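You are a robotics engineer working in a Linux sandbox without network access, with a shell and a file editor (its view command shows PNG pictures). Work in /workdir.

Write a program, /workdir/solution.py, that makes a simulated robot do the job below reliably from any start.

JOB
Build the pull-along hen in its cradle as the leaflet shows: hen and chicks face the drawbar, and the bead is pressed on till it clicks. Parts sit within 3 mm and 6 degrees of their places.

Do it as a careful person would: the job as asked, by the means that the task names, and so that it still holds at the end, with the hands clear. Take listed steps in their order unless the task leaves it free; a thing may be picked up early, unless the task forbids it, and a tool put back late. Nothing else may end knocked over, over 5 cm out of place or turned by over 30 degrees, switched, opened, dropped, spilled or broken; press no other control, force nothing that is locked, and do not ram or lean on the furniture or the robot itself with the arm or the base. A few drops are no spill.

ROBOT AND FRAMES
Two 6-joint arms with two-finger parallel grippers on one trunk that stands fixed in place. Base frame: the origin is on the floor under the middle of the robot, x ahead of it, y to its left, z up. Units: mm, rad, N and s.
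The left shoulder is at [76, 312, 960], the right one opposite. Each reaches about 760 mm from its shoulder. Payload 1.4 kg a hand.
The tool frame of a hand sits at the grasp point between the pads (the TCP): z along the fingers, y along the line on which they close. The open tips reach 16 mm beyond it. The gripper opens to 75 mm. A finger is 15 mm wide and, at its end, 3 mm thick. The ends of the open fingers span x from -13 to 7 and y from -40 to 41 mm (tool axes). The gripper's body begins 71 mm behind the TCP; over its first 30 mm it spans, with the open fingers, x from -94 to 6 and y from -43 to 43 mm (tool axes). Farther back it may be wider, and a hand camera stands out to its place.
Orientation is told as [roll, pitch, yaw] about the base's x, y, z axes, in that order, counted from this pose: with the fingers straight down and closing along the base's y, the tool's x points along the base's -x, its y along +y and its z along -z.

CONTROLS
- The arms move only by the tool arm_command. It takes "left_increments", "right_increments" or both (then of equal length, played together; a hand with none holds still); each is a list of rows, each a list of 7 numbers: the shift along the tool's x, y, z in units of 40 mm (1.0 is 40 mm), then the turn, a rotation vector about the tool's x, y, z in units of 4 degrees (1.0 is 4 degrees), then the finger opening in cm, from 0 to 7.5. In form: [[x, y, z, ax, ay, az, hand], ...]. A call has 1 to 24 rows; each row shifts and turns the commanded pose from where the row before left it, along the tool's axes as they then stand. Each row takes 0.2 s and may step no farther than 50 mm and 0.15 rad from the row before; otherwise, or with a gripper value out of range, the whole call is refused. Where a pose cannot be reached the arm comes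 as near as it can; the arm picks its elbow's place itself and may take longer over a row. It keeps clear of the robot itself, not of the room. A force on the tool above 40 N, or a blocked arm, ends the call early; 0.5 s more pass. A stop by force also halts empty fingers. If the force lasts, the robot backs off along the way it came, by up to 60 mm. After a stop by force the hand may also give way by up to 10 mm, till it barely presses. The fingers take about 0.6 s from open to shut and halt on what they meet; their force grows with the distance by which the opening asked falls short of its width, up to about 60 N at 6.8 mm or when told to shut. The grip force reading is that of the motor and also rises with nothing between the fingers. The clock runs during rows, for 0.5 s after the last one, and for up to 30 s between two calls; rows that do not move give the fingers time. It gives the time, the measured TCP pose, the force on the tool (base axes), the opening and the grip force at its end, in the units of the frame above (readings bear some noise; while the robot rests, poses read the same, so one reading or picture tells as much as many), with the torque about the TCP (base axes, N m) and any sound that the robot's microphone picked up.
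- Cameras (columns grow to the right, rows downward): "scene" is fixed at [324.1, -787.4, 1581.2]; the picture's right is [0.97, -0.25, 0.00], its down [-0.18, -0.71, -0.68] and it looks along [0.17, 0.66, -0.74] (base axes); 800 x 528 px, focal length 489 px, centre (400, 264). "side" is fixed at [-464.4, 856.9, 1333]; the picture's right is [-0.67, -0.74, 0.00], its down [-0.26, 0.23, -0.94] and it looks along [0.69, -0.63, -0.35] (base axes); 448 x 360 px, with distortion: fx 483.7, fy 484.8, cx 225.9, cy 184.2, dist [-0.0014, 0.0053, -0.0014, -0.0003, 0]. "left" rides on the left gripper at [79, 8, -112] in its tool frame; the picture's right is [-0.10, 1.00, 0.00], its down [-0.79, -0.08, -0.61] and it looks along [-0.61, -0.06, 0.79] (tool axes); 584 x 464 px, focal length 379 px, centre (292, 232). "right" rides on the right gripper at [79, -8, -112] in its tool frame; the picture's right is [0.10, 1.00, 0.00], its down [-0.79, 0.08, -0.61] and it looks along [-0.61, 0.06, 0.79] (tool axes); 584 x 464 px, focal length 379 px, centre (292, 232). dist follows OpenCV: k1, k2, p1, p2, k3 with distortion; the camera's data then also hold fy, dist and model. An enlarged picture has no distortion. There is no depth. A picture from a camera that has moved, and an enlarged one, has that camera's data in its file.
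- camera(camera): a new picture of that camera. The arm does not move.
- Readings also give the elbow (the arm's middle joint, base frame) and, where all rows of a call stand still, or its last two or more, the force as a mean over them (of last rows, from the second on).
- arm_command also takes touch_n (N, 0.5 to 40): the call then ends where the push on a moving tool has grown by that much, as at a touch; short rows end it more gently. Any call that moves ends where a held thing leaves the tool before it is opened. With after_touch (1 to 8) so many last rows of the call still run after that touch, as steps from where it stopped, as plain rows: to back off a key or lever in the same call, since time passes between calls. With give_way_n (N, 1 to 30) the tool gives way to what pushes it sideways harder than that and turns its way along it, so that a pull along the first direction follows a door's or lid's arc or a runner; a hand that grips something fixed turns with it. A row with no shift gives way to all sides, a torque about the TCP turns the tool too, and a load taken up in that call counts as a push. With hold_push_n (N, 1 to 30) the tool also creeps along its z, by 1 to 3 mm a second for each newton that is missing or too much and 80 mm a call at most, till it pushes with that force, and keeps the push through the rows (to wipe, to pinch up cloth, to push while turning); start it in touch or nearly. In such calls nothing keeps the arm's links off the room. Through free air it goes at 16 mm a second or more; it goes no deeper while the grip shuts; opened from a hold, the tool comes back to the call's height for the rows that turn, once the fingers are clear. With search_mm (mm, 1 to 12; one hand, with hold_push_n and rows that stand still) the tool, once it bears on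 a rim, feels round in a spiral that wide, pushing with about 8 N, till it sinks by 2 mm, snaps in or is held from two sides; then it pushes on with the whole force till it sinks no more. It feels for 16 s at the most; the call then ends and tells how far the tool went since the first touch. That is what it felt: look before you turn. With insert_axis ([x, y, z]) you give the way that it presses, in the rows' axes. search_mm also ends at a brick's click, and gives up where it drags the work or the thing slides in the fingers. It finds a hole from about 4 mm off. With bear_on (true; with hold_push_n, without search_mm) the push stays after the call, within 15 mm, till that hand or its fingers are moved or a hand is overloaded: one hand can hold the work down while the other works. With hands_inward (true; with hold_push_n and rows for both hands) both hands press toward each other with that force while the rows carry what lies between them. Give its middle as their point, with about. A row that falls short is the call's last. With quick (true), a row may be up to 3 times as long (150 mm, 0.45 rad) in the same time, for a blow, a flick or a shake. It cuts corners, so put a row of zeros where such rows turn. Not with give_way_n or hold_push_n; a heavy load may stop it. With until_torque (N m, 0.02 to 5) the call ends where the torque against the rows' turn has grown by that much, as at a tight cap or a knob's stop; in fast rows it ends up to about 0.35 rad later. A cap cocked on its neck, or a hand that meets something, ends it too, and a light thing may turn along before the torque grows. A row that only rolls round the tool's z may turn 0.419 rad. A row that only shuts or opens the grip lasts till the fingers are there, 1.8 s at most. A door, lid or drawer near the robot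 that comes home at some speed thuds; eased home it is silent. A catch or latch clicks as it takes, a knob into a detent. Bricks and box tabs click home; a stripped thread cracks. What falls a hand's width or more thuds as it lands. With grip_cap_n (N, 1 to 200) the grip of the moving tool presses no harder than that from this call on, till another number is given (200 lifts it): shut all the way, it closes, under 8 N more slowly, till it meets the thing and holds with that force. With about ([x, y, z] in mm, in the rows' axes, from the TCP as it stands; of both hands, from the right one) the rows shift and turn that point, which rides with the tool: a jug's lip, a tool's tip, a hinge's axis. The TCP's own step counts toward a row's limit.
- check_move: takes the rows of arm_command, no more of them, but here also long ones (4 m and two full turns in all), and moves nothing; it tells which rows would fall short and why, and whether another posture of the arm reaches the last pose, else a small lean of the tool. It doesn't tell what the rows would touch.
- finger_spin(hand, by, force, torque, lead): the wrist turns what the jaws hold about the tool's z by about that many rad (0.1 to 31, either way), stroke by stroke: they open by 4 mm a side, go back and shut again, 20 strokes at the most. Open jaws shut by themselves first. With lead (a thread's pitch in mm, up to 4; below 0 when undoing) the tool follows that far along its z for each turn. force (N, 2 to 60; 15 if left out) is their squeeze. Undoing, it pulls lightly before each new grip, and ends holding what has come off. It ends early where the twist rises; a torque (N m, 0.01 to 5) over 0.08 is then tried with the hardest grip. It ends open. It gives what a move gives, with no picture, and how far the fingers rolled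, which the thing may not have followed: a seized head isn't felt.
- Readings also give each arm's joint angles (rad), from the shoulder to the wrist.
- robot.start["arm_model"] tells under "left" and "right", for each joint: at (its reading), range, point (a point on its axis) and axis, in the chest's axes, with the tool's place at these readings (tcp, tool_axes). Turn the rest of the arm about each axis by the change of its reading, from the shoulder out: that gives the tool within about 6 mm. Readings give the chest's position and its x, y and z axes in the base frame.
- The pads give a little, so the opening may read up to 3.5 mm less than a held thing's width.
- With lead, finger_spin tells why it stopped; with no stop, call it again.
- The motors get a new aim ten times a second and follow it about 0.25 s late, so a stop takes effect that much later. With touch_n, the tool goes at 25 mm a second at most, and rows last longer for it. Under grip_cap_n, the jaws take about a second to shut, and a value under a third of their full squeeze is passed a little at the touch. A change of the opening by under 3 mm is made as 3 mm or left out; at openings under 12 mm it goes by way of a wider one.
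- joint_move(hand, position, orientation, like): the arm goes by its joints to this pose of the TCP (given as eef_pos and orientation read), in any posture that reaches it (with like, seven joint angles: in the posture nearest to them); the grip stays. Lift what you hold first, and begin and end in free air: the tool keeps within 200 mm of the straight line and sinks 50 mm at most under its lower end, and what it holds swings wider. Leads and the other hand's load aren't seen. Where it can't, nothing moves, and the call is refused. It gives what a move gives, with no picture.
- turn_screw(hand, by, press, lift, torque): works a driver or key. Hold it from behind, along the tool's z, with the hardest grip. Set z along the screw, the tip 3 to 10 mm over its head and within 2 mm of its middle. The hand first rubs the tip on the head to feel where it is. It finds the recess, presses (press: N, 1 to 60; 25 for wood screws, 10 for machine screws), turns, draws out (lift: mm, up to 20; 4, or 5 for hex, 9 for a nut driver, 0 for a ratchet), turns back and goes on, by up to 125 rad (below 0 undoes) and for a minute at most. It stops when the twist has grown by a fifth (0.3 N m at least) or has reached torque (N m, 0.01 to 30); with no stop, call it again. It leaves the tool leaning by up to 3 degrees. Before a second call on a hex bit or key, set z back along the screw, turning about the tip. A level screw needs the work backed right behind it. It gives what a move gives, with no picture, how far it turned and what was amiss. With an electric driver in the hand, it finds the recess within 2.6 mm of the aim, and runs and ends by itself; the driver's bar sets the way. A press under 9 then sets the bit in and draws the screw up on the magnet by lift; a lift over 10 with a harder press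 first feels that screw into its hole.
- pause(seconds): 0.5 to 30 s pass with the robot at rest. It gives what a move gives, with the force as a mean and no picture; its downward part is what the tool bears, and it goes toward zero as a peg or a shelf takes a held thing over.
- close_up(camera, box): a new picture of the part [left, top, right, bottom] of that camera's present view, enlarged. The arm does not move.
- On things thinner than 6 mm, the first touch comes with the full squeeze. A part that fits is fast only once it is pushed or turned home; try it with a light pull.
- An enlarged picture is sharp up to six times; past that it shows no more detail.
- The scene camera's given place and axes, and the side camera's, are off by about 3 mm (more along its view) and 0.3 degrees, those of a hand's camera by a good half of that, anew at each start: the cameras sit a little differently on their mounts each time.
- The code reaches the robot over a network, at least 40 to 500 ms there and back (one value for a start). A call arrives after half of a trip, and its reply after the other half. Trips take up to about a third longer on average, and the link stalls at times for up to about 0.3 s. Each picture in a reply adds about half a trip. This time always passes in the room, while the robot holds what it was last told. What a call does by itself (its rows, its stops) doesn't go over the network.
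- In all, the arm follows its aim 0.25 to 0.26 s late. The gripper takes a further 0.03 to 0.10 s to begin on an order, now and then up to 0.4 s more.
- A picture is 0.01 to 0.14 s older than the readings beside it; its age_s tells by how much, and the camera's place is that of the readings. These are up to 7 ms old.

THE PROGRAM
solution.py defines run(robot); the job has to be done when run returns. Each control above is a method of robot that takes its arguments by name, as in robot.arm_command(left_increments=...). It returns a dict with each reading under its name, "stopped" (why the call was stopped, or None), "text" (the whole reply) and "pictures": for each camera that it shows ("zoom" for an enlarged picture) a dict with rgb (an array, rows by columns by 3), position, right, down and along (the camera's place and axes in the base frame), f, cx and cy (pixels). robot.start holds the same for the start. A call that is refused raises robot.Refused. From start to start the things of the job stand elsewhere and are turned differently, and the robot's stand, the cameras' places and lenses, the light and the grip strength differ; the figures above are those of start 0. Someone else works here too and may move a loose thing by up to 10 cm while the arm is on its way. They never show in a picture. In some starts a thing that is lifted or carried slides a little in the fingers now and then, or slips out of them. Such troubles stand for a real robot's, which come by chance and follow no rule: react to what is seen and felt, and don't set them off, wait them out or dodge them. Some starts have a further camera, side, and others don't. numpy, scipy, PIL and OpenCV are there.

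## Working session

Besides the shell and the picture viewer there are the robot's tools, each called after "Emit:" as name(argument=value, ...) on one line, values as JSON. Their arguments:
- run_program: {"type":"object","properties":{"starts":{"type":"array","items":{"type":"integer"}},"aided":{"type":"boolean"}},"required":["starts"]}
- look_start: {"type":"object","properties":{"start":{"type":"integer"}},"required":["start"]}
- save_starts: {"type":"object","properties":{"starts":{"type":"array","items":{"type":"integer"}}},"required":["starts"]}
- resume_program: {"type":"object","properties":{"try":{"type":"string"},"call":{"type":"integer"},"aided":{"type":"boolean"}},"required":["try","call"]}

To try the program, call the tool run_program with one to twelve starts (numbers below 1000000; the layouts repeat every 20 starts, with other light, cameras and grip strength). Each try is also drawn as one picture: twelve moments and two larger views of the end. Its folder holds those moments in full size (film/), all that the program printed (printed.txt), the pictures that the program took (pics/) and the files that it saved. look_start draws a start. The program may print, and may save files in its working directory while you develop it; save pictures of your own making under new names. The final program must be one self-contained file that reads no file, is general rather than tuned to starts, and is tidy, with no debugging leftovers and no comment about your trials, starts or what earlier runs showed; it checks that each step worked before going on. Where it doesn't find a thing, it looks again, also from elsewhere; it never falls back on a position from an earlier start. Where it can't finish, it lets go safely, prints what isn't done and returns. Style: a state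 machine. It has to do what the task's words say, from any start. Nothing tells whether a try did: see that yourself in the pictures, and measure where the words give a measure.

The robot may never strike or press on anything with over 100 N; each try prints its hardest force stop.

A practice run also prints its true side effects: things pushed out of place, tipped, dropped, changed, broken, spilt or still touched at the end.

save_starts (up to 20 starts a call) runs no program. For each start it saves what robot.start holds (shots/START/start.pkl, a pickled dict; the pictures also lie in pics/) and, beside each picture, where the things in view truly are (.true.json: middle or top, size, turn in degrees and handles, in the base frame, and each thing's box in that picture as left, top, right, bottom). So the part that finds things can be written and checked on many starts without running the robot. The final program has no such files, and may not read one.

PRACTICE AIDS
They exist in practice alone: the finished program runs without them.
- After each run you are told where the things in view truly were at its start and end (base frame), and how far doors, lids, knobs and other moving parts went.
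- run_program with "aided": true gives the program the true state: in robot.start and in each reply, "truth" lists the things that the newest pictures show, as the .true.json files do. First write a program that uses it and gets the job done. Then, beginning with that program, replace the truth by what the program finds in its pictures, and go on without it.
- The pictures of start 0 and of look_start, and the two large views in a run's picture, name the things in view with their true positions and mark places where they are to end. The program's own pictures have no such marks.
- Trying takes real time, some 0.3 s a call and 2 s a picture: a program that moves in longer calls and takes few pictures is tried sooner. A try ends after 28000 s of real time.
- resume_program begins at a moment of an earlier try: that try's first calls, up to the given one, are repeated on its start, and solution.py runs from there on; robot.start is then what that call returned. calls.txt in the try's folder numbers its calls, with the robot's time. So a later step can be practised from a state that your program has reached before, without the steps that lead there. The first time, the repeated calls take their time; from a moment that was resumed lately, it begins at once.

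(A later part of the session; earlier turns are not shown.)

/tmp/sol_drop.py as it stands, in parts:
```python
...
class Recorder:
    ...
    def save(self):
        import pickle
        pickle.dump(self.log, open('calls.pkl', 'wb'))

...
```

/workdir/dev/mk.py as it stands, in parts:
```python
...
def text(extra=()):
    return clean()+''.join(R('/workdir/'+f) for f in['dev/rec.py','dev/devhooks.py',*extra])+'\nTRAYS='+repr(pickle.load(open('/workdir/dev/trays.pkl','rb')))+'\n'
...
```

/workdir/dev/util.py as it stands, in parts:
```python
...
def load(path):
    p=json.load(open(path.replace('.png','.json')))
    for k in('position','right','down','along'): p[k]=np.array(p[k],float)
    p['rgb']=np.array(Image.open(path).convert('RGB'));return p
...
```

```bash
cd /workdir; python3 -c "
from PIL import Image
im=Image.open('runs/075_start187/film.png'); print(im.size)
im=Image.open('runs/075_start187/film/11_1565s.png'); print(im.size)
"; ls runs/075_start187/pics | tail -8; tail -15 runs/075_start187/printed.txt
```

```text
(1280, 1000)
(640, 400)
992_left.json
992_left.png
993_right.json
993_right.png
996_left.json
996_left.png
997_right.json
997_right.png
CHECK: the rear left wheel does not sit well
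REACH: the bar is not where it was
The hen is built.
```

View /workdir/runs/075_start187/film.png

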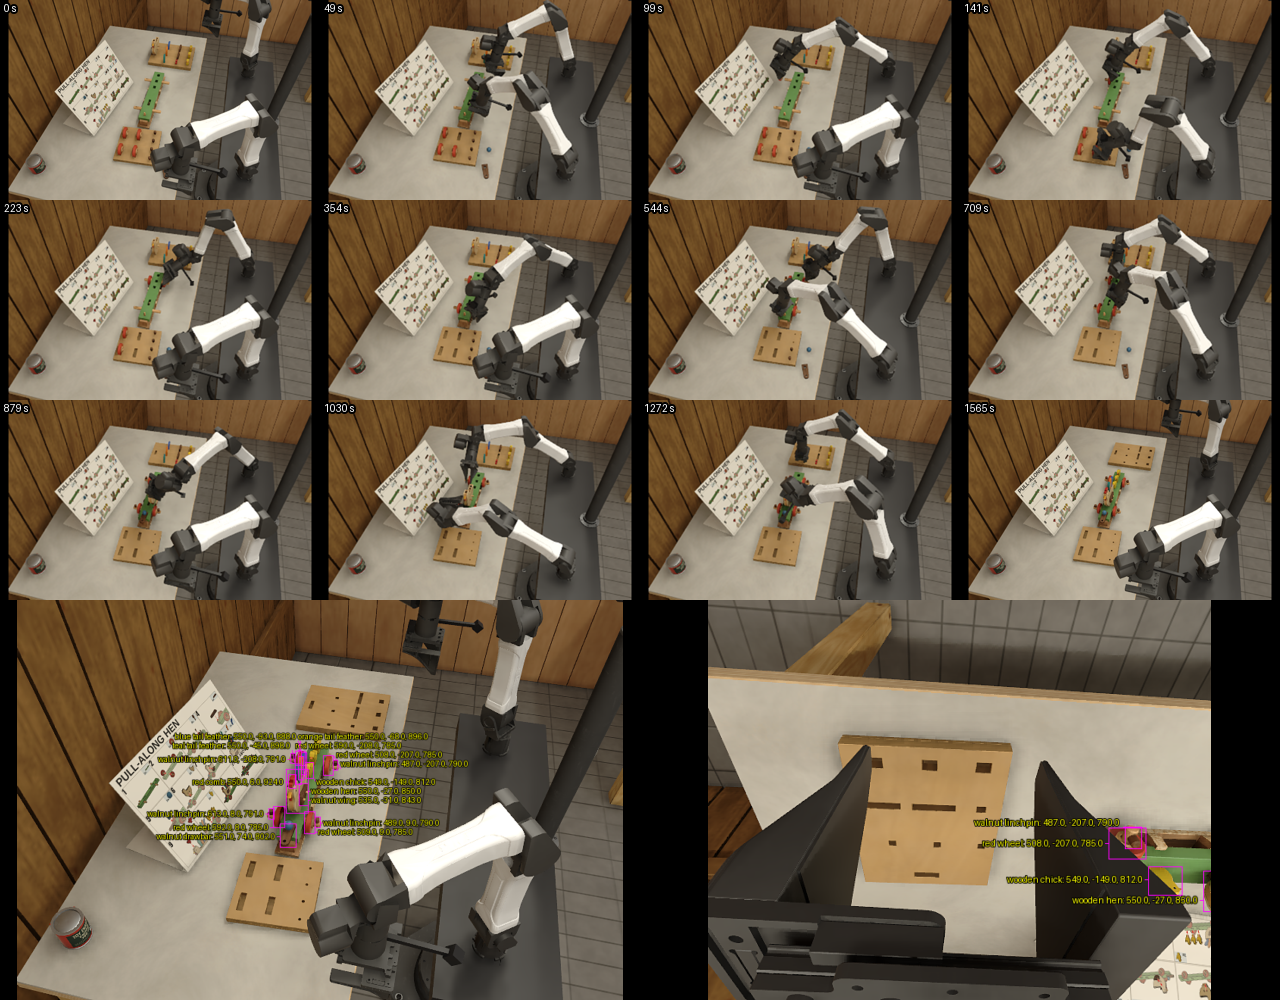

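```bash
cd /workdir; for s in 178 181 187; do echo == $s; ls runs/075_start$s/pics | grep png | sort -n | tail -14 | tr '\n' ' '; echo; tail -25 runs/075_start$s/calls.txt | cut -c1-170; done
```

```text
== 178
1153_zoom.png 1154_zoom.png 1155_zoom.png 1156_zoom.png 1157_zoom.png 1158_zoom.png 1159_zoom.png 1160_zoom.png 1161_zoom.png 1162_zoom.png 1163_zoom.png 1164_zoom.png 1165_zoom.png 1166_zoom.png 
1081 1424.7 s close_up
1082 1425.0 s close_up
1083 1425.1 s close_up
1084 1425.5 s close_up
1085 1425.8 s close_up
1086 1426.1 s close_up
1087 1426.5 s close_up
1088 1426.8 s close_up
1089 1427.1 s close_up
1090 1427.4 s close_up
1091 1427.7 s close_up
1092 1428.1 s close_up
1093 1428.5 s close_up
1094 1428.9 s close_up
1095 1429.3 s close_up
1096 1429.6 s close_up
1097 1429.9 s close_up
1098 1430.2 s close_up
1099 1430.5 s close_up
1100 1430.7 s close_up
1101 1431.0 s close_up
1102 1431.3 s close_up
1103 1431.7 s close_up
1104 1435.8 s arm_command
1105 1438.5 s arm_command
== 181
1211_zoom.png 1212_zoom.png 1213_zoom.png 1214_zoom.png 1215_zoom.png 1216_zoom.png 1217_zoom.png 1218_zoom.png 1219_zoom.png 1220_zoom.png 1221_zoom.png 1222_zoom.png 1223_zoom.png 1224_zoom.png 
1137 1652.4 s close_up
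1138 1652.8 s close_up
1139 1653.3 s close_up
1140 1653.8 s close_up
1141 1654.4 s close_up
1142 1654.8 s close_up
1143 1655.3 s close_up
1144 1655.9 s close_up
1145 1656.4 s close_up
1146 1656.9 s close_up
1147 1657.6 s close_up
1148 1658.0 s close_up
1149 1658.6 s close_up
1150 1659.1 s close_up
1151 1659.5 s close_up
1152 1660.0 s close_up
1153 1660.5 s close_up
1154 1660.9 s close_up
1155 1661.4 s close_up
1156 1661.7 s close_up
1157 1662.5 s close_up
1158 1663.0 s close_up
1159 1663.5 s close_up
1160 1667.8 s arm_command
1161 1670.8 s arm_command
== 187
1224_zoom.png 1225_zoom.png 1226_zoom.png 1227_zoom.png 1228_zoom.png 1229_zoom.png 1230_zoom.png 1231_zoom.png 1232_zoom.png 1233_zoom.png 1234_zoom.png 1235_zoom.png 1236_zoom.png 1237_zoom.png 
1151 1549.9 s close_up
1152 1550.3 s close_up
1153 1550.4 s close_up
1154 1550.9 s close_up
1155 1551.3 s close_up
1156 1551.7 s close_up
1157 1552.0 s close_up
1158 1552.2 s close_up
1159 1552.7 s close_up
1160 1553.2 s close_up
1161 1553.5 s close_up
1162 1553.8 s close_up
1163 1554.2 s close_up
1164 1554.6 s close_up
1165 1555.1 s close_up
1166 1555.5 s close_up
1167 1555.8 s close_up
1168 1556.2 s close_up
1169 1556.6 s close_up
1170 1556.9 s close_up
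1171 1557.2 s close_up
1172 1557.7 s close_up
1173 1558.1 s close_up
1174 1562.3 s arm_command
1175 1565.2 s arm_command
```

```bash
cd /workdir; cat > /tmp/m1.py <<'E'
import sys,glob,os,re
from PIL import Image, ImageDraw
d=sys.argv[1]; n=int(sys.argv[2])
fs=sorted(glob.glob(d+'/pics/*.png'),key=lambda f:int(os.path.basename(f).split('_')[0]))[-n:]
W,H=200,150
cols=8
rows=(len(fs)+cols-1)//cols
M=Image.new('RGB',(W*cols,H*rows))
for i,f in enumerate(fs):
    im=Image.open(f).convert('RGB'); im.thumbnail((W,H))
    ImageDraw.Draw(im).text((2,2),os.path.basename(f)[:-4],fill=(255,255,0))
    M.paste(im,((i%cols)*W,(i//cols)*H))
M.save('/tmp/m1.png')
E
python3 /tmp/m1.py runs/075_start187 48
```

```text
(no output)
```

View /tmp/m1.png

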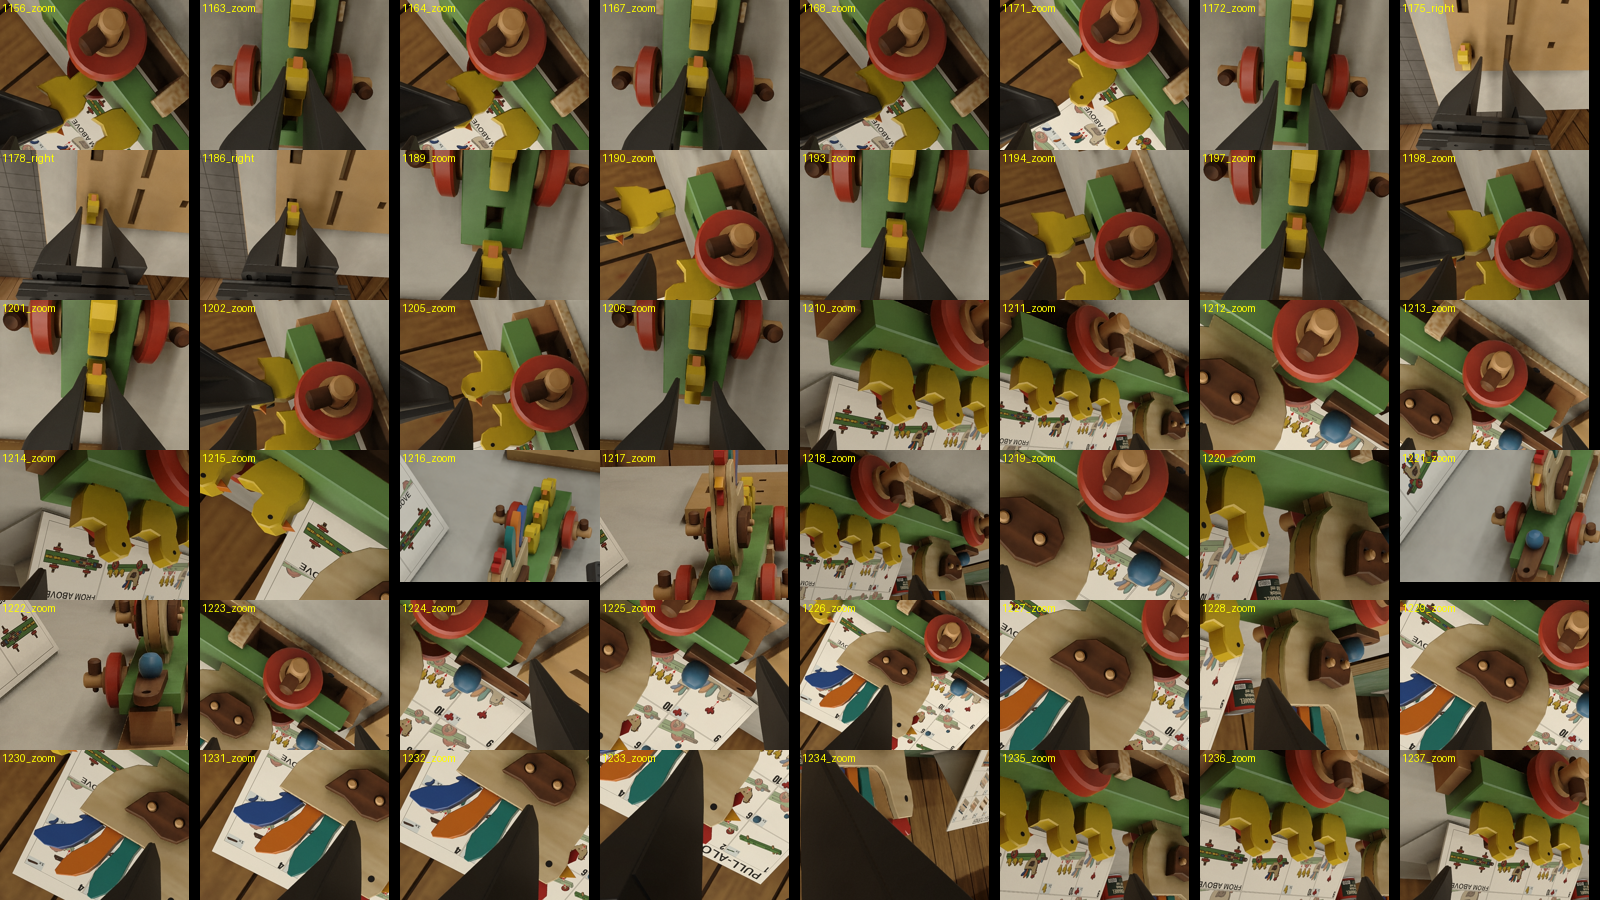

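```bash
cd /workdir; cat runs/075_start187/pics/1217_zoom.json; echo; cat > /tmp/m2.py <<'E'
import sys,glob,os,json
import numpy as np
from PIL import Image, ImageDraw
def cams(d,n=32):
    fs=sorted(glob.glob(d+'/pics/*_zoom.png'),key=lambda f:int(os.path.basename(f).split('_')[0]))[-n:]
    out=[]
    for f in fs:
        j=json.load(open(f[:-4]+'.json'))
        out.append((f,j))
    return out
for f,j in cams('runs/075_start187'):
    print(os.path.basename(f),{k:(np.round(v,2).tolist() if not isinstance(v,str) else v) for k,v in j.items() if k in('position','f','cx','cy')})
E
python3 /tmp/m2.py
```

```text
{"position": [444.9, 921.6, 1126.6], "right": [-0.9985, 0.0546, 0.0], "down": [0.0154, 0.2808, -0.9596], "along": [-0.0524, -0.9582, -0.2813], "f": 2292.2, "cx": 665.9, "cy": 168.1, "age_s": 0.119}
1201_zoom.png {'position': [541.6, -167.1, 952.7], 'f': 617.0, 'cx': 303.4, 'cy': 296.3}
1202_zoom.png {'position': [321.7, -164.8, 854.1], 'f': 857.8, 'cx': 387.1, 'cy': 409.7}
1205_zoom.png {'position': [321.7, -164.8, 854.1], 'f': 844.7, 'cx': 434.7, 'cy': 385.8}
1206_zoom.png {'position': [542.2, -169.1, 985.8], 'f': 661.1, 'cx': 304.2, 'cy': 340.2}
1210_zoom.png {'position': [367.2, -390.0, 908.6], 'f': 1058.9, 'cx': 399.6, 'cy': 578.5}
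1211_zoom.png {'position': [367.2, -390.0, 908.6], 'f': 838.3, 'cx': 203.5, 'cy': 513.2}
1212_zoom.png {'position': [266.4, 14.8, 899.6], 'f': 1196.2, 'cx': 337.8, 'cy': 498.7}
1213_zoom.png {'position': [266.4, 14.8, 899.6], 'f': 906.4, 'cx': 280.0, 'cy': 516.6}
1214_zoom.png {'position': [367.2, -390.0, 908.6], 'f': 1112.1, 'cx': 446.1, 'cy': 551.9}
1215_zoom.png {'position': [266.4, 14.8, 899.6], 'f': 1164.5, 'cx': 897.3, 'cy': 712.9}
1216_zoom.png {'position': [273.4, 886.2, 1888.3], 'f': 4330.4, 'cx': 614.9, 'cy': 592.4}
1217_zoom.png {'position': [444.9, 921.6, 1126.6], 'f': 2292.2, 'cx': 665.9, 'cy': 168.1}
1218_zoom.png {'position': [367.2, -390.0, 908.6], 'f': 784.8, 'cx': 153.2, 'cy': 480.5}
1219_zoom.png {'position': [266.4, 14.8, 899.6], 'f': 1264.7, 'cx': 360.4, 'cy': 480.6}
1220_zoom.png {'position': [367.2, -390.0, 908.6], 'f': 1627.3, 'cx': -124.5, 'cy': 575.5}
1221_zoom.png {'position': [273.4, 886.2, 1888.3], 'f': 4352.0, 'cx': 787.0, 'cy': 156.0}
1222_zoom.png {'position': [444.9, 921.6, 1126.6], 'f': 2292.2, 'cx': 737.8, 'cy': 18.9}
1223_zoom.png {'position': [266.4, 14.8, 899.6], 'f': 832.0, 'cx': 274.4, 'cy': 507.5}
1224_zoom.png {'position': [266.4, 14.8, 899.6], 'f': 1074.3, 'cx': 136.1, 'cy': 338.3}
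1225_zoom.png {'position': [266.4, 14.8, 899.6], 'f': 1052.9, 'cx': 223.9, 'cy': 325.1}
1226_zoom.png {'position': [266.4, 14.8, 899.6], 'f': 653.7, 'cx': 446.4, 'cy': 327.7}
1227_zoom.png {'position': [266.4, 14.8, 899.6], 'f': 1058.9, 'cx': 539.3, 'cy': 402.4}
1228_zoom.png {'position': [367.2, -390.0, 908.6], 'f': 1395.6, 'cx': -153.6, 'cy': 408.8}
1229_zoom.png {'position': [266.4, 14.8, 899.6], 'f': 949.9, 'cx': 518.8, 'cy': 408.7}
1230_zoom.png {'position': [266.4, 14.8, 899.6], 'f': 949.9, 'cx': 731.9, 'cy': 381.1}
1231_zoom.png {'position': [266.4, 14.8, 899.6], 'f': 955.7, 'cx': 734.6, 'cy': 312.7}
1232_zoom.png {'position': [266.4, 14.8, 899.6], 'f': 966.2, 'cx': 668.0, 'cy': 265.1}
1233_zoom.png {'position': [266.4, 14.8, 899.6], 'f': 975.0, 'cx': 560.8, 'cy': 87.9}
1234_zoom.png {'position': [367.2, -390.0, 908.6], 'f': 1418.1, 'cx': -321.7, 'cy': 134.7}
1235_zoom.png {'position': [367.2, -390.0, 908.6], 'f': 1084.9, 'cx': 131.7, 'cy': 512.5}
1236_zoom.png {'position': [367.2, -390.0, 908.6], 'f': 966.2, 'cx': 260.1, 'cy': 507.3}
1237_zoom.png {'position': [367.2, -390.0, 908.6], 'f': 845.4, 'cx': 389.0, 'cy': 499.7}
```

View /workdir/runs/075_start187/pics/1217_zoom.png

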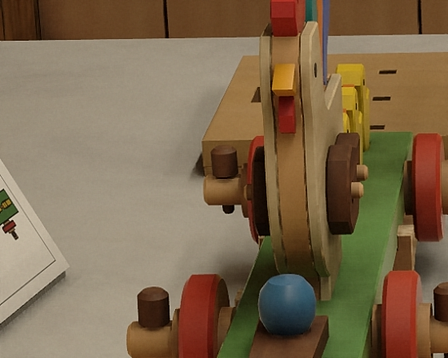

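```bash
cd /workdir; cat > /tmp/m3.py <<'E'
import sys,glob,os,json
import numpy as np
from PIL import Image, ImageDraw
run=sys.argv[1]; starts=sys.argv[2:]
def cams(d,n=28):
    fs=sorted(glob.glob(d+'/pics/*_zoom.png'),key=lambda f:int(os.path.basename(f).split('_')[0]))[-n:]
    return [(f,json.load(open(f[:-4]+'.json'))) for f in fs]
def off(j,P,size):
    v=np.array(P)-j['position']; z=v@j['along']
    return np.hypot(j['cx']+j['f']*(v@j['right'])/z-size[0]/2, j['cy']+j['f']*(v@j['down'])/z-size[1]/2)
W,H=300,238
M=Image.new('RGB',(W*6,H*((len(starts)+2)//3)))
for i,s in enumerate(starts):
    c=cams(f'runs/{run}_start{s}')
    hand=[(f,j) for f,j in c if j['position'][2]<1000]
    ch=c[-2][0]
    left=[(f,j) for f,j in hand if j['position'][1]>-150]
    bead=min(left,key=lambda a:off(a[1],(550,50,815),(584,464)))[0]
    for k,f in enumerate((ch,bead)):
        im=Image.open(f).convert('RGB').rotate(180); im.thumbnail((W,H))
        ImageDraw.Draw(im).text((2,2),s,fill=(255,0,255))
        M.paste(im,(((i%3)*2+k)*W,(i//3)*H))
M.save('/tmp/m3.png')
E
python3 /tmp/m3.py 075 $(seq 178 189)
```

```text
(no output)
```

View /tmp/m3.png

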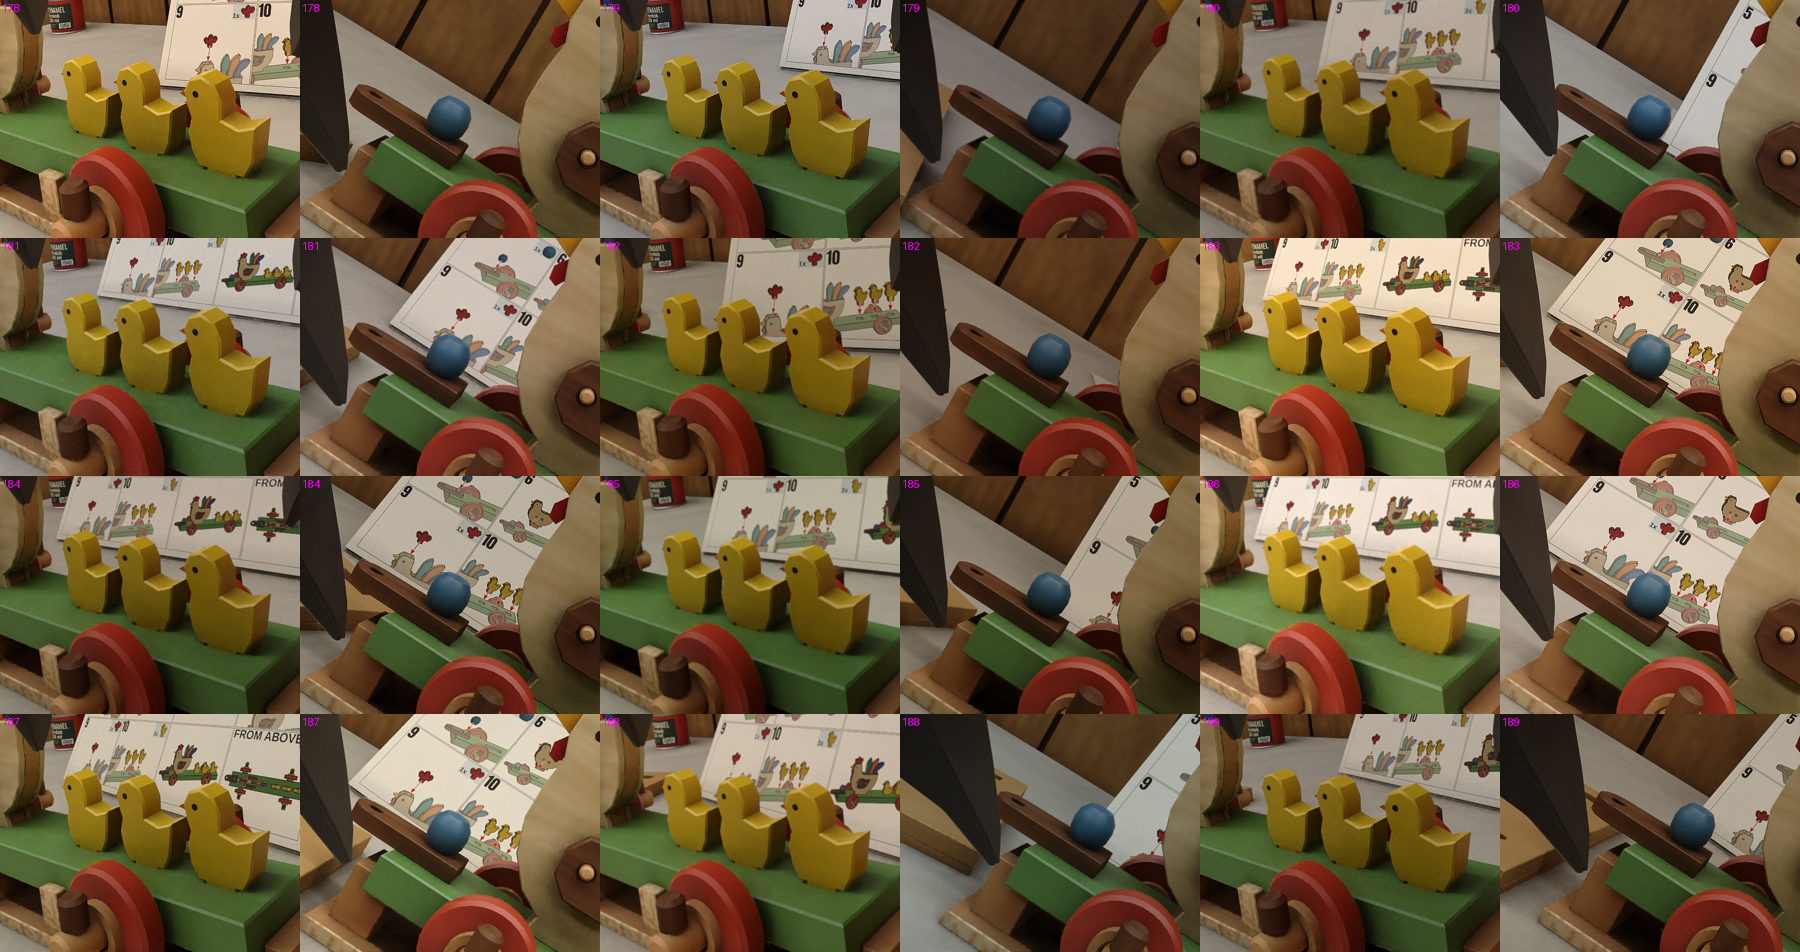

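```bash
cd /workdir; for s in $(seq 178 189); do echo "== $s"; cat runs/075_start$s/printed.txt; done; grep -n -i "click\|snap" solution.py
```

```text
== 178
The hen is built.
== 179
REACH: the orange is not where it was
The hen is built.
== 180
The hen is built.
== 181
ENTER: the bead is not where it was
RELEASE: the bead did not click
The hen is built.
== 182
The hen is built.
== 183
ENTER: the wheel does not go in
The hen is built.
== 184
The hen is built.
== 185
GRASP: the teal is not where it was
The hen is built.
== 186
The hen is built.
== 187
CHECK: the rear left wheel does not sit well
REACH: the bar is not where it was
The hen is built.
== 188
APPROACH: the right arm was stopped: stopped in row 4 (right hand): the held thing left the tool; the commanded pose is now the measured one
The hen is built.
== 189
CHECK: the front right wheel does not sit well
PUSH: the right arm was stopped: stopped in row 9 (right hand): the arm was blocked (hand on something outside); the commanded pose is now the measured one
CHECK: the rear left linchpin does not sit well
REACH: the bead is not where it was
CHECK: the right arm was stopped: stopped in row 3 (right hand): the force on the tool passed its limit at 40 N (the readings are from after the stop); the commanded pose is now the measured one
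The hen is built.
1286:    def snap(self, name, target=None, window=WINDOW):
1354:        shots = [self.snap(name, *zoom) for name in names if not zoom or self.cameras[name].covers(zoom[0])]
1489:        close_up = cell.snap(shot[0].name, place(guess, middle), thing.shape.radius + 30)
2016:        self.whole, self.part, self.done, self.clicked = self, None, False, False
2762:            yield cell.snap(side)
2790:            yield take_bearings(cell, cell.snap(arm.side))
2793:    yield cell.snap("scene", point, 230)
2818:    glimpses = [glimpse_of(cell, cell.snap(name, spot, 1.3 * part.shape.radius + 30), part) for name in names]
2911:            return "snap" in self.arm.heard or "click" in self.arm.heard
3052:        for shot in itertools.chain([cell.snap("scene")], overviews(cell)):
3181:        shots = [cell.snap(holder.side) for holder in (arm, giver) if holder]
3366:            seat.clicked = fitting.arrived
3367:            if not seat.clicked:
3368:                raise Setback("the bead did not click")
3377:        loose = 3 if seat.clicked or seat is not seat.whole else np.interp(self.setbacks[seat], (2, 5), (1, 1.3))
```

```bash
cd /workdir; sed -n 2895,2925p solution.py; sed -n 3345,3420p solution.py
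```

```text
    @property
    def mouth(self):
        return place(self.seat.pose, self.front + self.seat.depth * self.seat.local_out)

    @property
    def short(self):
        return self.seat.misfit(self.part.pose)[0]

    @property
    def slid(self):
        mm, degrees = apart(inv(self.planned_hold), inv(self.part.local))
        return mm > 3 or degrees > 7

    @property
    def arrived(self):
        if self.part.kind == "bead":
            return "snap" in self.arm.heard or "click" in self.arm.heard
        if self.stop:
            return self.short < self.stop + 1.5 * (not self.groping)
        return self.short < (0.7 if self.seat is self.seat.whole else 1.5)

    @property
    def groping(self):
        """Whether it is a wing that the hen hides, so that only its sliding freely shows that it is on the pegs."""
        return self.part.kind == "wing" and self.stop > 0 and not self.seen

    @property
    def stuck(self):
        """Whether the force so far would have taken it farther, were it truly in its seat."""
        if self.groping or self.force > GENTLE and self.short > self.seat.depth - 1.5:
            return True
        if post_observer(self.cell, arm.other, fitting.mouth, [part, seat.host], [seat.out], work=[arm.pose]):
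            part.loosen(SLID / 2)
            seen = self.cell.look([*self.cell.arms], [*stack(seat.host), part], fitting.mouth)[-1]
            if seen and not seat.entered(part.pose):
                fitting.withdraw()
                raise Setback("the wing has missed its pegs")
        return State.RELEASE

    def release(self):
        fitting, part = self.fitting, self.part
        arm, seat, short = fitting.arm, fitting.seat, max(fitting.short, 0)
        if fitting.force > GENTLE:
            arm.press(arm.pose, -GENTLE / 2 * seat.out, fitting.tip)
        fitting.ease()
        arm.spread_to(arm.gap + PAD_GIVE + LEAVING_PLAY)
        arm.escape, arm.pressing = -BACK_OFF * arm.pose[:3, 2], False
        seat.receive(part, SEATED, short)
        part.loosen(spread(0.5 + 0.5 * short * np.abs(seat.local_out), 1.5 + 2.5 * np.abs(seat.local_out)))
        arm.get_clear()
        seat.host.jostle()
        if part.kind == "bead":
            seat.clicked = fitting.arrived
            if not seat.clicked:
                raise Setback("the bead did not click")
        return State.CHECK

    def judge(self, seat, names):
        """Looks how the part in a seat sits; None if the pictures do not tell."""
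        seen = self.cell.look(names, stack(seat.part), seat.middle, max(WINDOW, seat.part.shape.radius + 15))[-1]
        if not seen:
            return None if seen is None else Verdict.GONE
        short, aside, degrees = seat.misfit(seat.part.pose)
        loose = 3 if seat.clicked or seat is not seat.whole else np.interp(self.setbacks[seat], (2, 5), (1, 1.3))
        excess, doubt = short - loose * HOME, doubt_between(seat.part, seat.host, seat.pose)
        depth_doubt, turn_doubt = (np.sqrt(seat.local_out @ doubt[k:k + 3, k:k + 3] @ seat.local_out) for k in (0, 3))
        if depth_doubt > max(0.6, abs(excess) / 1.5) or seat.kind in FEATHERS and turn_doubt > 1.5 * DEGREE:
            return None
        return Verdict.GOOD if excess < 0 and aside < 2.2 * loose and degrees < 4.5 * loose else Verdict.AMISS

    def views_of(self, seat):
        """Cameras that may show the part in a seat, the handiest first."""
        cell = self.cell
        yield [*cell.arms]
        yield onlookers(cell, seat.middle, [seat.part])
        for arm in cell.arms.values():
            arm.get_clear()
        for arm in sorted(cell.arms.values(), key=lambda arm: np.linalg.norm(arm.chain.foot - seat.middle)):
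            if post_observer(cell, arm, seat.middle, [seat.part], [seat.out]):
                yield [arm.side]

    def check(self):
        """Sees how the part sits now that it has been let go; a bad finding takes a second opinion."""
        seat, fitting, self.fitting = self.part.seat, self.fitting, None
        if fitting and seat is self.seat and seat.kind in PRESSED_BY and seat.misfit(self.part.pose)[0] > HOME:
            return PRESSED_BY[seat.kind]
        verdicts = []
        for names in self.views_of(seat):
            verdicts += filter(None, [self.judge(seat, names)])
            if Verdict.GOOD in verdicts or verdicts.count(Verdict.AMISS) > 1:
                break
        for arm in self.cell.arms.values():
            arm.get_clear()
        if Verdict.GOOD in verdicts or not verdicts:
            seat.done = seat is seat.whole
            return State.CHOOSE
        if self.locked(seat) and seat.kind != "bar":
            self.setbacks[seat] = MOST_SETBACKS
        elif Verdict.AMISS not in verdicts:
            raise Missing(self.part)
        raise Setback(f"the {seat.name} does not sit well")

    def locked(self, seat):
        """Whether later parts keep this one from being taken up again."""
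        later = [other for other in self.seats[self.seats.index(seat.whole) + 1:] if other.part]
        return any(other.host is seat.part or LOCKED_BY.get(seat.kind) == other.kind
                   and np.linalg.norm(other.middle - seat.middle) < 40 for other in later)
```

```bash
cd /workdir; ls dev; ls src; wc -l src/*
```

```text
_res.py
_x.py
b
base.py
bench.py
brief.py
calls.py
cases.py
ck.py
costs.py
dets.py
devhooks.py
devparts.py
diag.py
dk.py
dkb.py
dkg.py
dr.py
drop.py
e_vision_old.py
entries.py
ep058.pkl
errfit.py
errfit2.py
exp1.py
exp10.py
exp11.py
exp12.py
exp2.py
exp3.py
exp4.py
exp5.py
exp6.py
exp7.py
exp8.py
exp9.py
exp_ae.py
exp_dark.py
fake.py
findtest.py
first.py
fj.py
fk
fric.py
fric2.py
fric3.py
fric4.py
ft.py
full.py
fulldrop.py
gaps.py
hand007.pkl
hand009_2.pkl
hand009_7.pkl
handfit.py
hunt.py
jl.py
k.py
kin0.py
l
lean.py
lib.py
lie.py
light.py
mk.py
mktrays.py
models.py
moves.py
opt.py
paints.py
params.pkl
params0.py
params_v1.pkl
params_v2.pkl
params_v3.pkl
pin_search.py
plantest.py
play.py
plot.py
rec.py
refit.py
replay_cal.py
res
s.py
scenefit.pkl
shapefit.py
shapeopt.py
show.py
simple.py
slides.py
sq.py
st.py
stiff.py
sub.py
t1.py
t10.py
t11.py
t12.py
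t13.py
t14.py
t15.py
t16.py
t17.py
t18.py
t2.py
t3.py
t30.py
t31.py
t32.py
t33.py
t34.py
t35.py
t36.py
t37.py
t38.py
t4.py
t40.py
t41.py
t5.py
t50.py
t51.py
t52.py
t53.py
t54.py
t55.py
t56.py
t57.py
t58.py
t6.py
t60.py
t61.py
t62.py
t63.py
t64.py
t65.py
t66.py
t7.py
t70.py
t71.py
t72.py
t73.py
t74.py
t75.py
t76.py
t8.py
t80.py
t81.py
t82.py
t83.py
t84.py
t85.py
t86.py
t87.py
t88.py
t89.py
t9.py
t90.py
t91.py
t92.py
t93.py
tamps.py
trays.pkl
util.py
v
weak.py
wg.py
why.py
worst.py
xlib.py
a_math.py
b_kin.py
c_shape.py
d_parts.py
e_vision.py
f_belief.py
g_arm.py
h_cell.py
i_find.py
i_hunt.py
i_plan.py
j_route.py
k_travel.py
l_search.py
m_job.py
   115 src/a_math.py
    76 src/b_kin.py
   135 src/c_shape.py
   152 src/d_parts.py
   392 src/e_vision.py
    64 src/f_belief.py
   190 src/g_arm.py
   241 src/h_cell.py
   136 src/i_find.py
   193 src/i_hunt.py
   303 src/i_plan.py
   393 src/j_route.py
   342 src/k_travel.py
   121 src/l_search.py
   742 src/m_job.py
  3595 total
```

```bash
cd /workdir; sed -n 2960,3110p solution.py
```

```text
        self.tries += 1
        if np.linalg.norm(astray) > 1:
            self.lead = np.clip(self.lead - 0.4 * astray, -1, 1)
        else:
            self.guesses += 1

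    def ease(self):
        """Lets a chassis that has been tipped sink back, so that it does not fling the part off when that is let go."""
        chassis = self.cell.chassis
        for _ in range(3):
            if apart(self.rest, chassis.local)[1] > 1:
                self.arm.go(chassis.parent.pose @ self.rest @ inv(chassis.pose) @ self.arm.pose, pace=2.5, pressing=True)
                chassis.loosen(chassis.wander)
                self.cell.look([*self.cell.arms], stack(self.seat.host), self.mouth)


# ---------------------------------------------------------------- the job

MOST_SETBACKS, MOST_HANDLINGS = 8, 9
ROOMY, TIGHT = (0.4,), (0.4, -1.0, -2.5)


class State(Enum):
    SURVEY = auto()
    CHOOSE = auto()
    REACH = auto()
    GRASP = auto()
    EXAMINE = auto()
    DRAG = auto()
    SLIDE = auto()
    ROUTE = auto()
    APPROACH = auto()
    LINE_UP = auto()
    ENTER = auto()
    PUSH = auto()
    CONFIRM = auto()
    RELEASE = auto()
    CHECK = auto()
    TAMP = auto()
    SQUEEZE = auto()
    STRAIGHTEN = auto()
    INSPECT = auto()
    RECOVER = auto()
    SEARCH = auto()
    PUT_DOWN = auto()
    FINISH = auto()
    DONE = auto()


class Verdict(Enum):
    GOOD = auto()
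    AMISS = auto()
    GONE = auto()


PRESSED_BY = {"pin": State.TAMP, "wing": State.SQUEEZE}
LOCKED_BY = {"wheel": "pin", "bar": "bead"}


class Job:
    """The state machine: each state is a method of the same name, which gives the next state."""

    def __init__(self, robot):
        self.cell = Cell(robot)
        self.seats = unpack(self.cell)
        self.setbacks, self.handlings, self.inspections = Counter(), Counter(), 0
        self.doubted, self.dragged = set(), set()
        self.seat = self.part = self.move = self.fitting = self.attempt = None
        self.suspect = self.vouched = None

    def run(self, state=State.SURVEY):
        while state is not State.DONE:
            try:
                state = getattr(self, state.name.lower())()
            except (Setback, self.cell.robot.Refused, ArithmeticError, LookupError, ValueError) as trouble:
                print(f"{state.name}: {trouble}")
                self.setbacks[self.seat] += 1
                self.suspect = getattr(trouble, "thing", self.suspect)
                if self.attempt:
                    self.attempt[0].mishaps += [self.attempt[1]] * (4 if isinstance(trouble, Impasse) else 1)
                state = State.RECOVER if self.setbacks[self.seat] < MOST_SETBACKS + 4 else State.DONE
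        left = [seat.name for seat in self.seats if not seat.done]
        print("Not done: " + ", ".join(left) if left else "The hen is built.")

    @property
    def held(self):
        return next((thing for thing in self.cell.things if thing.holder), None)

    def survey(self):
        """Finds the things, and learns the errors of both arms from them."""
        cell = self.cell
        roots = [thing for thing in cell.things if thing.parent is None]
        for shot in itertools.chain([cell.snap("scene")], overviews(cell)):
            if shot[0].parent:
                take_bearings(cell, shot)
            for thing in roots:
                if not thing.found and (thing.kind in FIXTURES or shot[0].parent):
                    find(cell, shot, thing)
        return State.CHOOSE

    def best_move(self, parts, clearances=TIGHT):
        """The part that is easiest to bring to the seat, and what to do with it first."""
        relays = [seat.perch for seat in self.seats
                  if seat.kind == self.seat.kind and seat.kind in PERCHES and not (seat.part or seat.perch.part)]
        for least in clearances:
            best, chosen = Move(), None
            for part in parts:
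                move = Routes(self.cell, part, least).first_move(self.seat, relays, best.cost)
                if move.cost < best.cost:
                    best, chosen = move, part
            if chosen:
                return chosen, best
        return None, None

    def choose(self):
        """Takes up the leaflet's next seat."""
        seat = next((seat for seat in self.seats if not seat.done), None)
        if seat is not self.seat:
            for arm in self.cell.arms.values():
                arm.mishaps.clear()
        self.seat, self.fitting, self.attempt = seat, None, None
        if self.setbacks[seat] >= MOST_SETBACKS:
            return State.FINISH
        if seat is None:
            return State.INSPECT
        self.suspect = next((thing for thing in self.cell.things if not thing.found), None)
        if self.suspect:
            return State.SEARCH
        if seat in self.doubted:
            self.doubted.remove(seat)
            self.part = seat.part
            return State.CHECK
        if seat.part and (seat.kind == "pin" or seat.kind == "wing" and self.setbacks[seat] % 4 < 3):
            self.part = seat.part
            return PRESSED_BY[seat.kind]
        if seat.part and seat.kind == "bar" and self.locked(seat):
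            return State.STRAIGHTEN
        spare = [thing for thing in self.cell.things
                 if thing.kind == seat.kind and not (thing.seat and thing.seat in self.seats)]
        begun = [thing for thing in spare if not thing.seat or thing.seat.whole in self.seats]
        parts = [seat.part] if seat.part else begun or spare
        tray, fallen = parts[0].parent, parts[0].fallen and not parts[0].seat
        self.cell.depth = max(LEAFLET_FRONT, fallen * (place(parts[0].pose, parts[0].shape.points)[:, 0].max() + 12))
        self.part, self.move = self.best_move(parts, ROOMY if fallen and self.setbacks[seat] % 2 == 0 else TIGHT)
        if self.part is None and fallen:
            self.part = parts[0]
            return State.SLIDE
        if self.part is None and tray and tray.kind in TRAY_LAYOUT and tray not in self.dragged:
            self.part, self.move = dragging_move(self.cell, parts[0])
        if self.part is None:
            raise Setback(f"there is no way to bring the {seat.name}")
```

```bash
cd /workdir; sed -n 3490,3595p solution.py; grep -n "heard" solution.py
```

```text
        flanks = np.array([flank(hen, wings, side) for side in (1, -1)])
        (high, low), now = flanks.T[0] * [1, -1], flanks.T[1] * [1, -1]
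        middle = (high + low + now.sum()) / 4
        play = 2 * np.abs(now - middle).max() - high + low + TAKING_PLAY
        self.pinch(squeezing_grips(middle, high - low), play, [wing.part for wing in wings] + [hen])
        for wing in wings:
            wing.receive(wing.part, SEATED)
            wing.part.loosen(spread([2, 0, 0], 0))
        return State.CHECK

    def straighten(self):
        """Turns the drawbar back into line under the bead."""
        seat, grips = self.seat, grips_for("bar", False)
        leverage = (grips.frames @ [0, 0, TIP - 5, 1])[:, 1]
        self.pinch(Grips(seat.local @ grips.frames, grips.widths, grips.costs + 0.2 * (40 - leverage)), TAKING_PLAY + 4,
                   [seat.part])
        seat.receive(seat.part, SEATED)
        seat.part.loosen(spread(0, [0, 0, 3]))
        return State.CHECK

    def inspect(self):
        """Looks over the finished toy; whatever is amiss is taken up again."""
        self.inspections += 1
        if self.inspections > 2:
            return State.FINISH
        cell = self.cell
        for side, y in (("left", 90), ("right", -90)):
            post_observer(cell, cell.arms[side], place(cell.chassis.pose, (0, y, 40)), [cell.chassis], [Z], (280, 400))
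        for seat in self.seats:
            seat.part.loosen(SEATED / 2 + spread(0, 2.0 * np.abs(seat.local_out)))
            nearest = "left" if seat.middle[1] > cell.chassis.pose[1, 3] else "right"
            verdict = (self.judge(seat, [nearest]) or self.judge(seat, [cell.arms[nearest].other.side])
                       or self.judge(seat, onlookers(cell, seat.middle, [seat.part])))
            if verdict in (Verdict.AMISS, Verdict.GONE):
                seat.done = False
                self.doubted.add(seat)
        return State.CHOOSE if self.doubted else State.FINISH

    def recover(self):
        """Gets both hands clear after a setback, and finds out what they still hold."""
        cell, part, fitting = self.cell, self.held, self.fitting
        if part:
            part.holder.shut(GRIP_FORCE)
        if part and part.holder.gap < 3:
            self.suspect = part
            part.put(None, part.pose, STILL)
            part.found, part = False, None
        if part and fitting and fitting.arm.escape is not None and fitting.short < fitting.seat.depth - 3:
            self.suspect = None
            return State.RELEASE
        for arm in sorted(cell.arms.values(), key=lambda arm: arm.pressing):
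            if arm.opening == 0 and arm.gap > 3 and not (part and part.holder is arm):
                arm.spread_to(arm.gap + PAD_GIVE + TAKING_PLAY)
            arm.get_clear()
        self.fitting = None
        if self.setbacks[self.seat] >= MOST_SETBACKS:
            return State.PUT_DOWN if part else State.FINISH
        if part and self.suspect is part and self.setbacks[self.seat] % 3 == 0:
            return State.PUT_DOWN
        if part:
            suspect, self.suspect = self.suspect, None
            return State.EXAMINE if suspect is part else State.ROUTE
        return State.SEARCH if self.suspect else State.CHOOSE

    def search(self):
        """Finds a lost thing. A part may turn out to be in the seat that it came from, or was bound for."""
        cell, thing, self.suspect = self.cell, self.suspect, None
        thing = thing.parent if thing is cell.chassis else thing
        seat, before = thing.seat, thing.pose
        near = np.minimum(place(before, thing.shape.middle), [np.inf, np.inf, CHASSIS_TOP])
        if seat:
            seat.done = False
        thing.unseat()
        thing.found, thing.fallen = False, thing.handled
        if not search_for(cell, thing, near if before[0, 3] > TRUNK_FRONT else None, seat):
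            self.setbacks[self.seat] += 3
            raise Setback(f"the {thing.kind} is nowhere to be seen")
        for seat in (seat for seat in (thing.origin, self.seat) if seat and seat.kind == thing.kind):
            short, aside, degrees = seat.misfit(thing.pose)
            if short < seat.depth and aside < 4 and degrees < 12 and not (thing.seat or seat.part):
                seat.receive(thing, SHIFTED, short)
                self.doubted |= {seat} & {self.seat}
        self.vouched = thing if apart(before, thing.pose)[0] < 3 else None
        return State.CHOOSE

    def put_down(self):
        """Lays the held part on the table, to take it anew or to leave it there."""
        part = self.held
        arm = part.holder
        pose = laying_pose(self.cell, part)
        travel(self.cell, arm, shifted(pose, 25 * Z))
        arm.go(pose, pace=5)
        arm.spread_to(arm.gap + PAD_GIVE + TAKING_PLAY)
        part.put(None, part.pose, STILL)
        part.origin, self.suspect, arm.escape = None, part, 50 * Z
        arm.get_clear()
        return State.SEARCH if self.setbacks[self.seat] < MOST_SETBACKS else State.FINISH

    def finish(self):
        for arm in self.cell.arms.values():
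            park(self.cell, arm)
        return State.DONE


def run(robot):
    Job(robot).run()
974:        self.heard, self.idle_force = "", 6.0
1041:        self.heard += reply["text"]
2883:        self.arm.heard = ""
2911:            return "snap" in self.arm.heard or "click" in self.arm.heard
```

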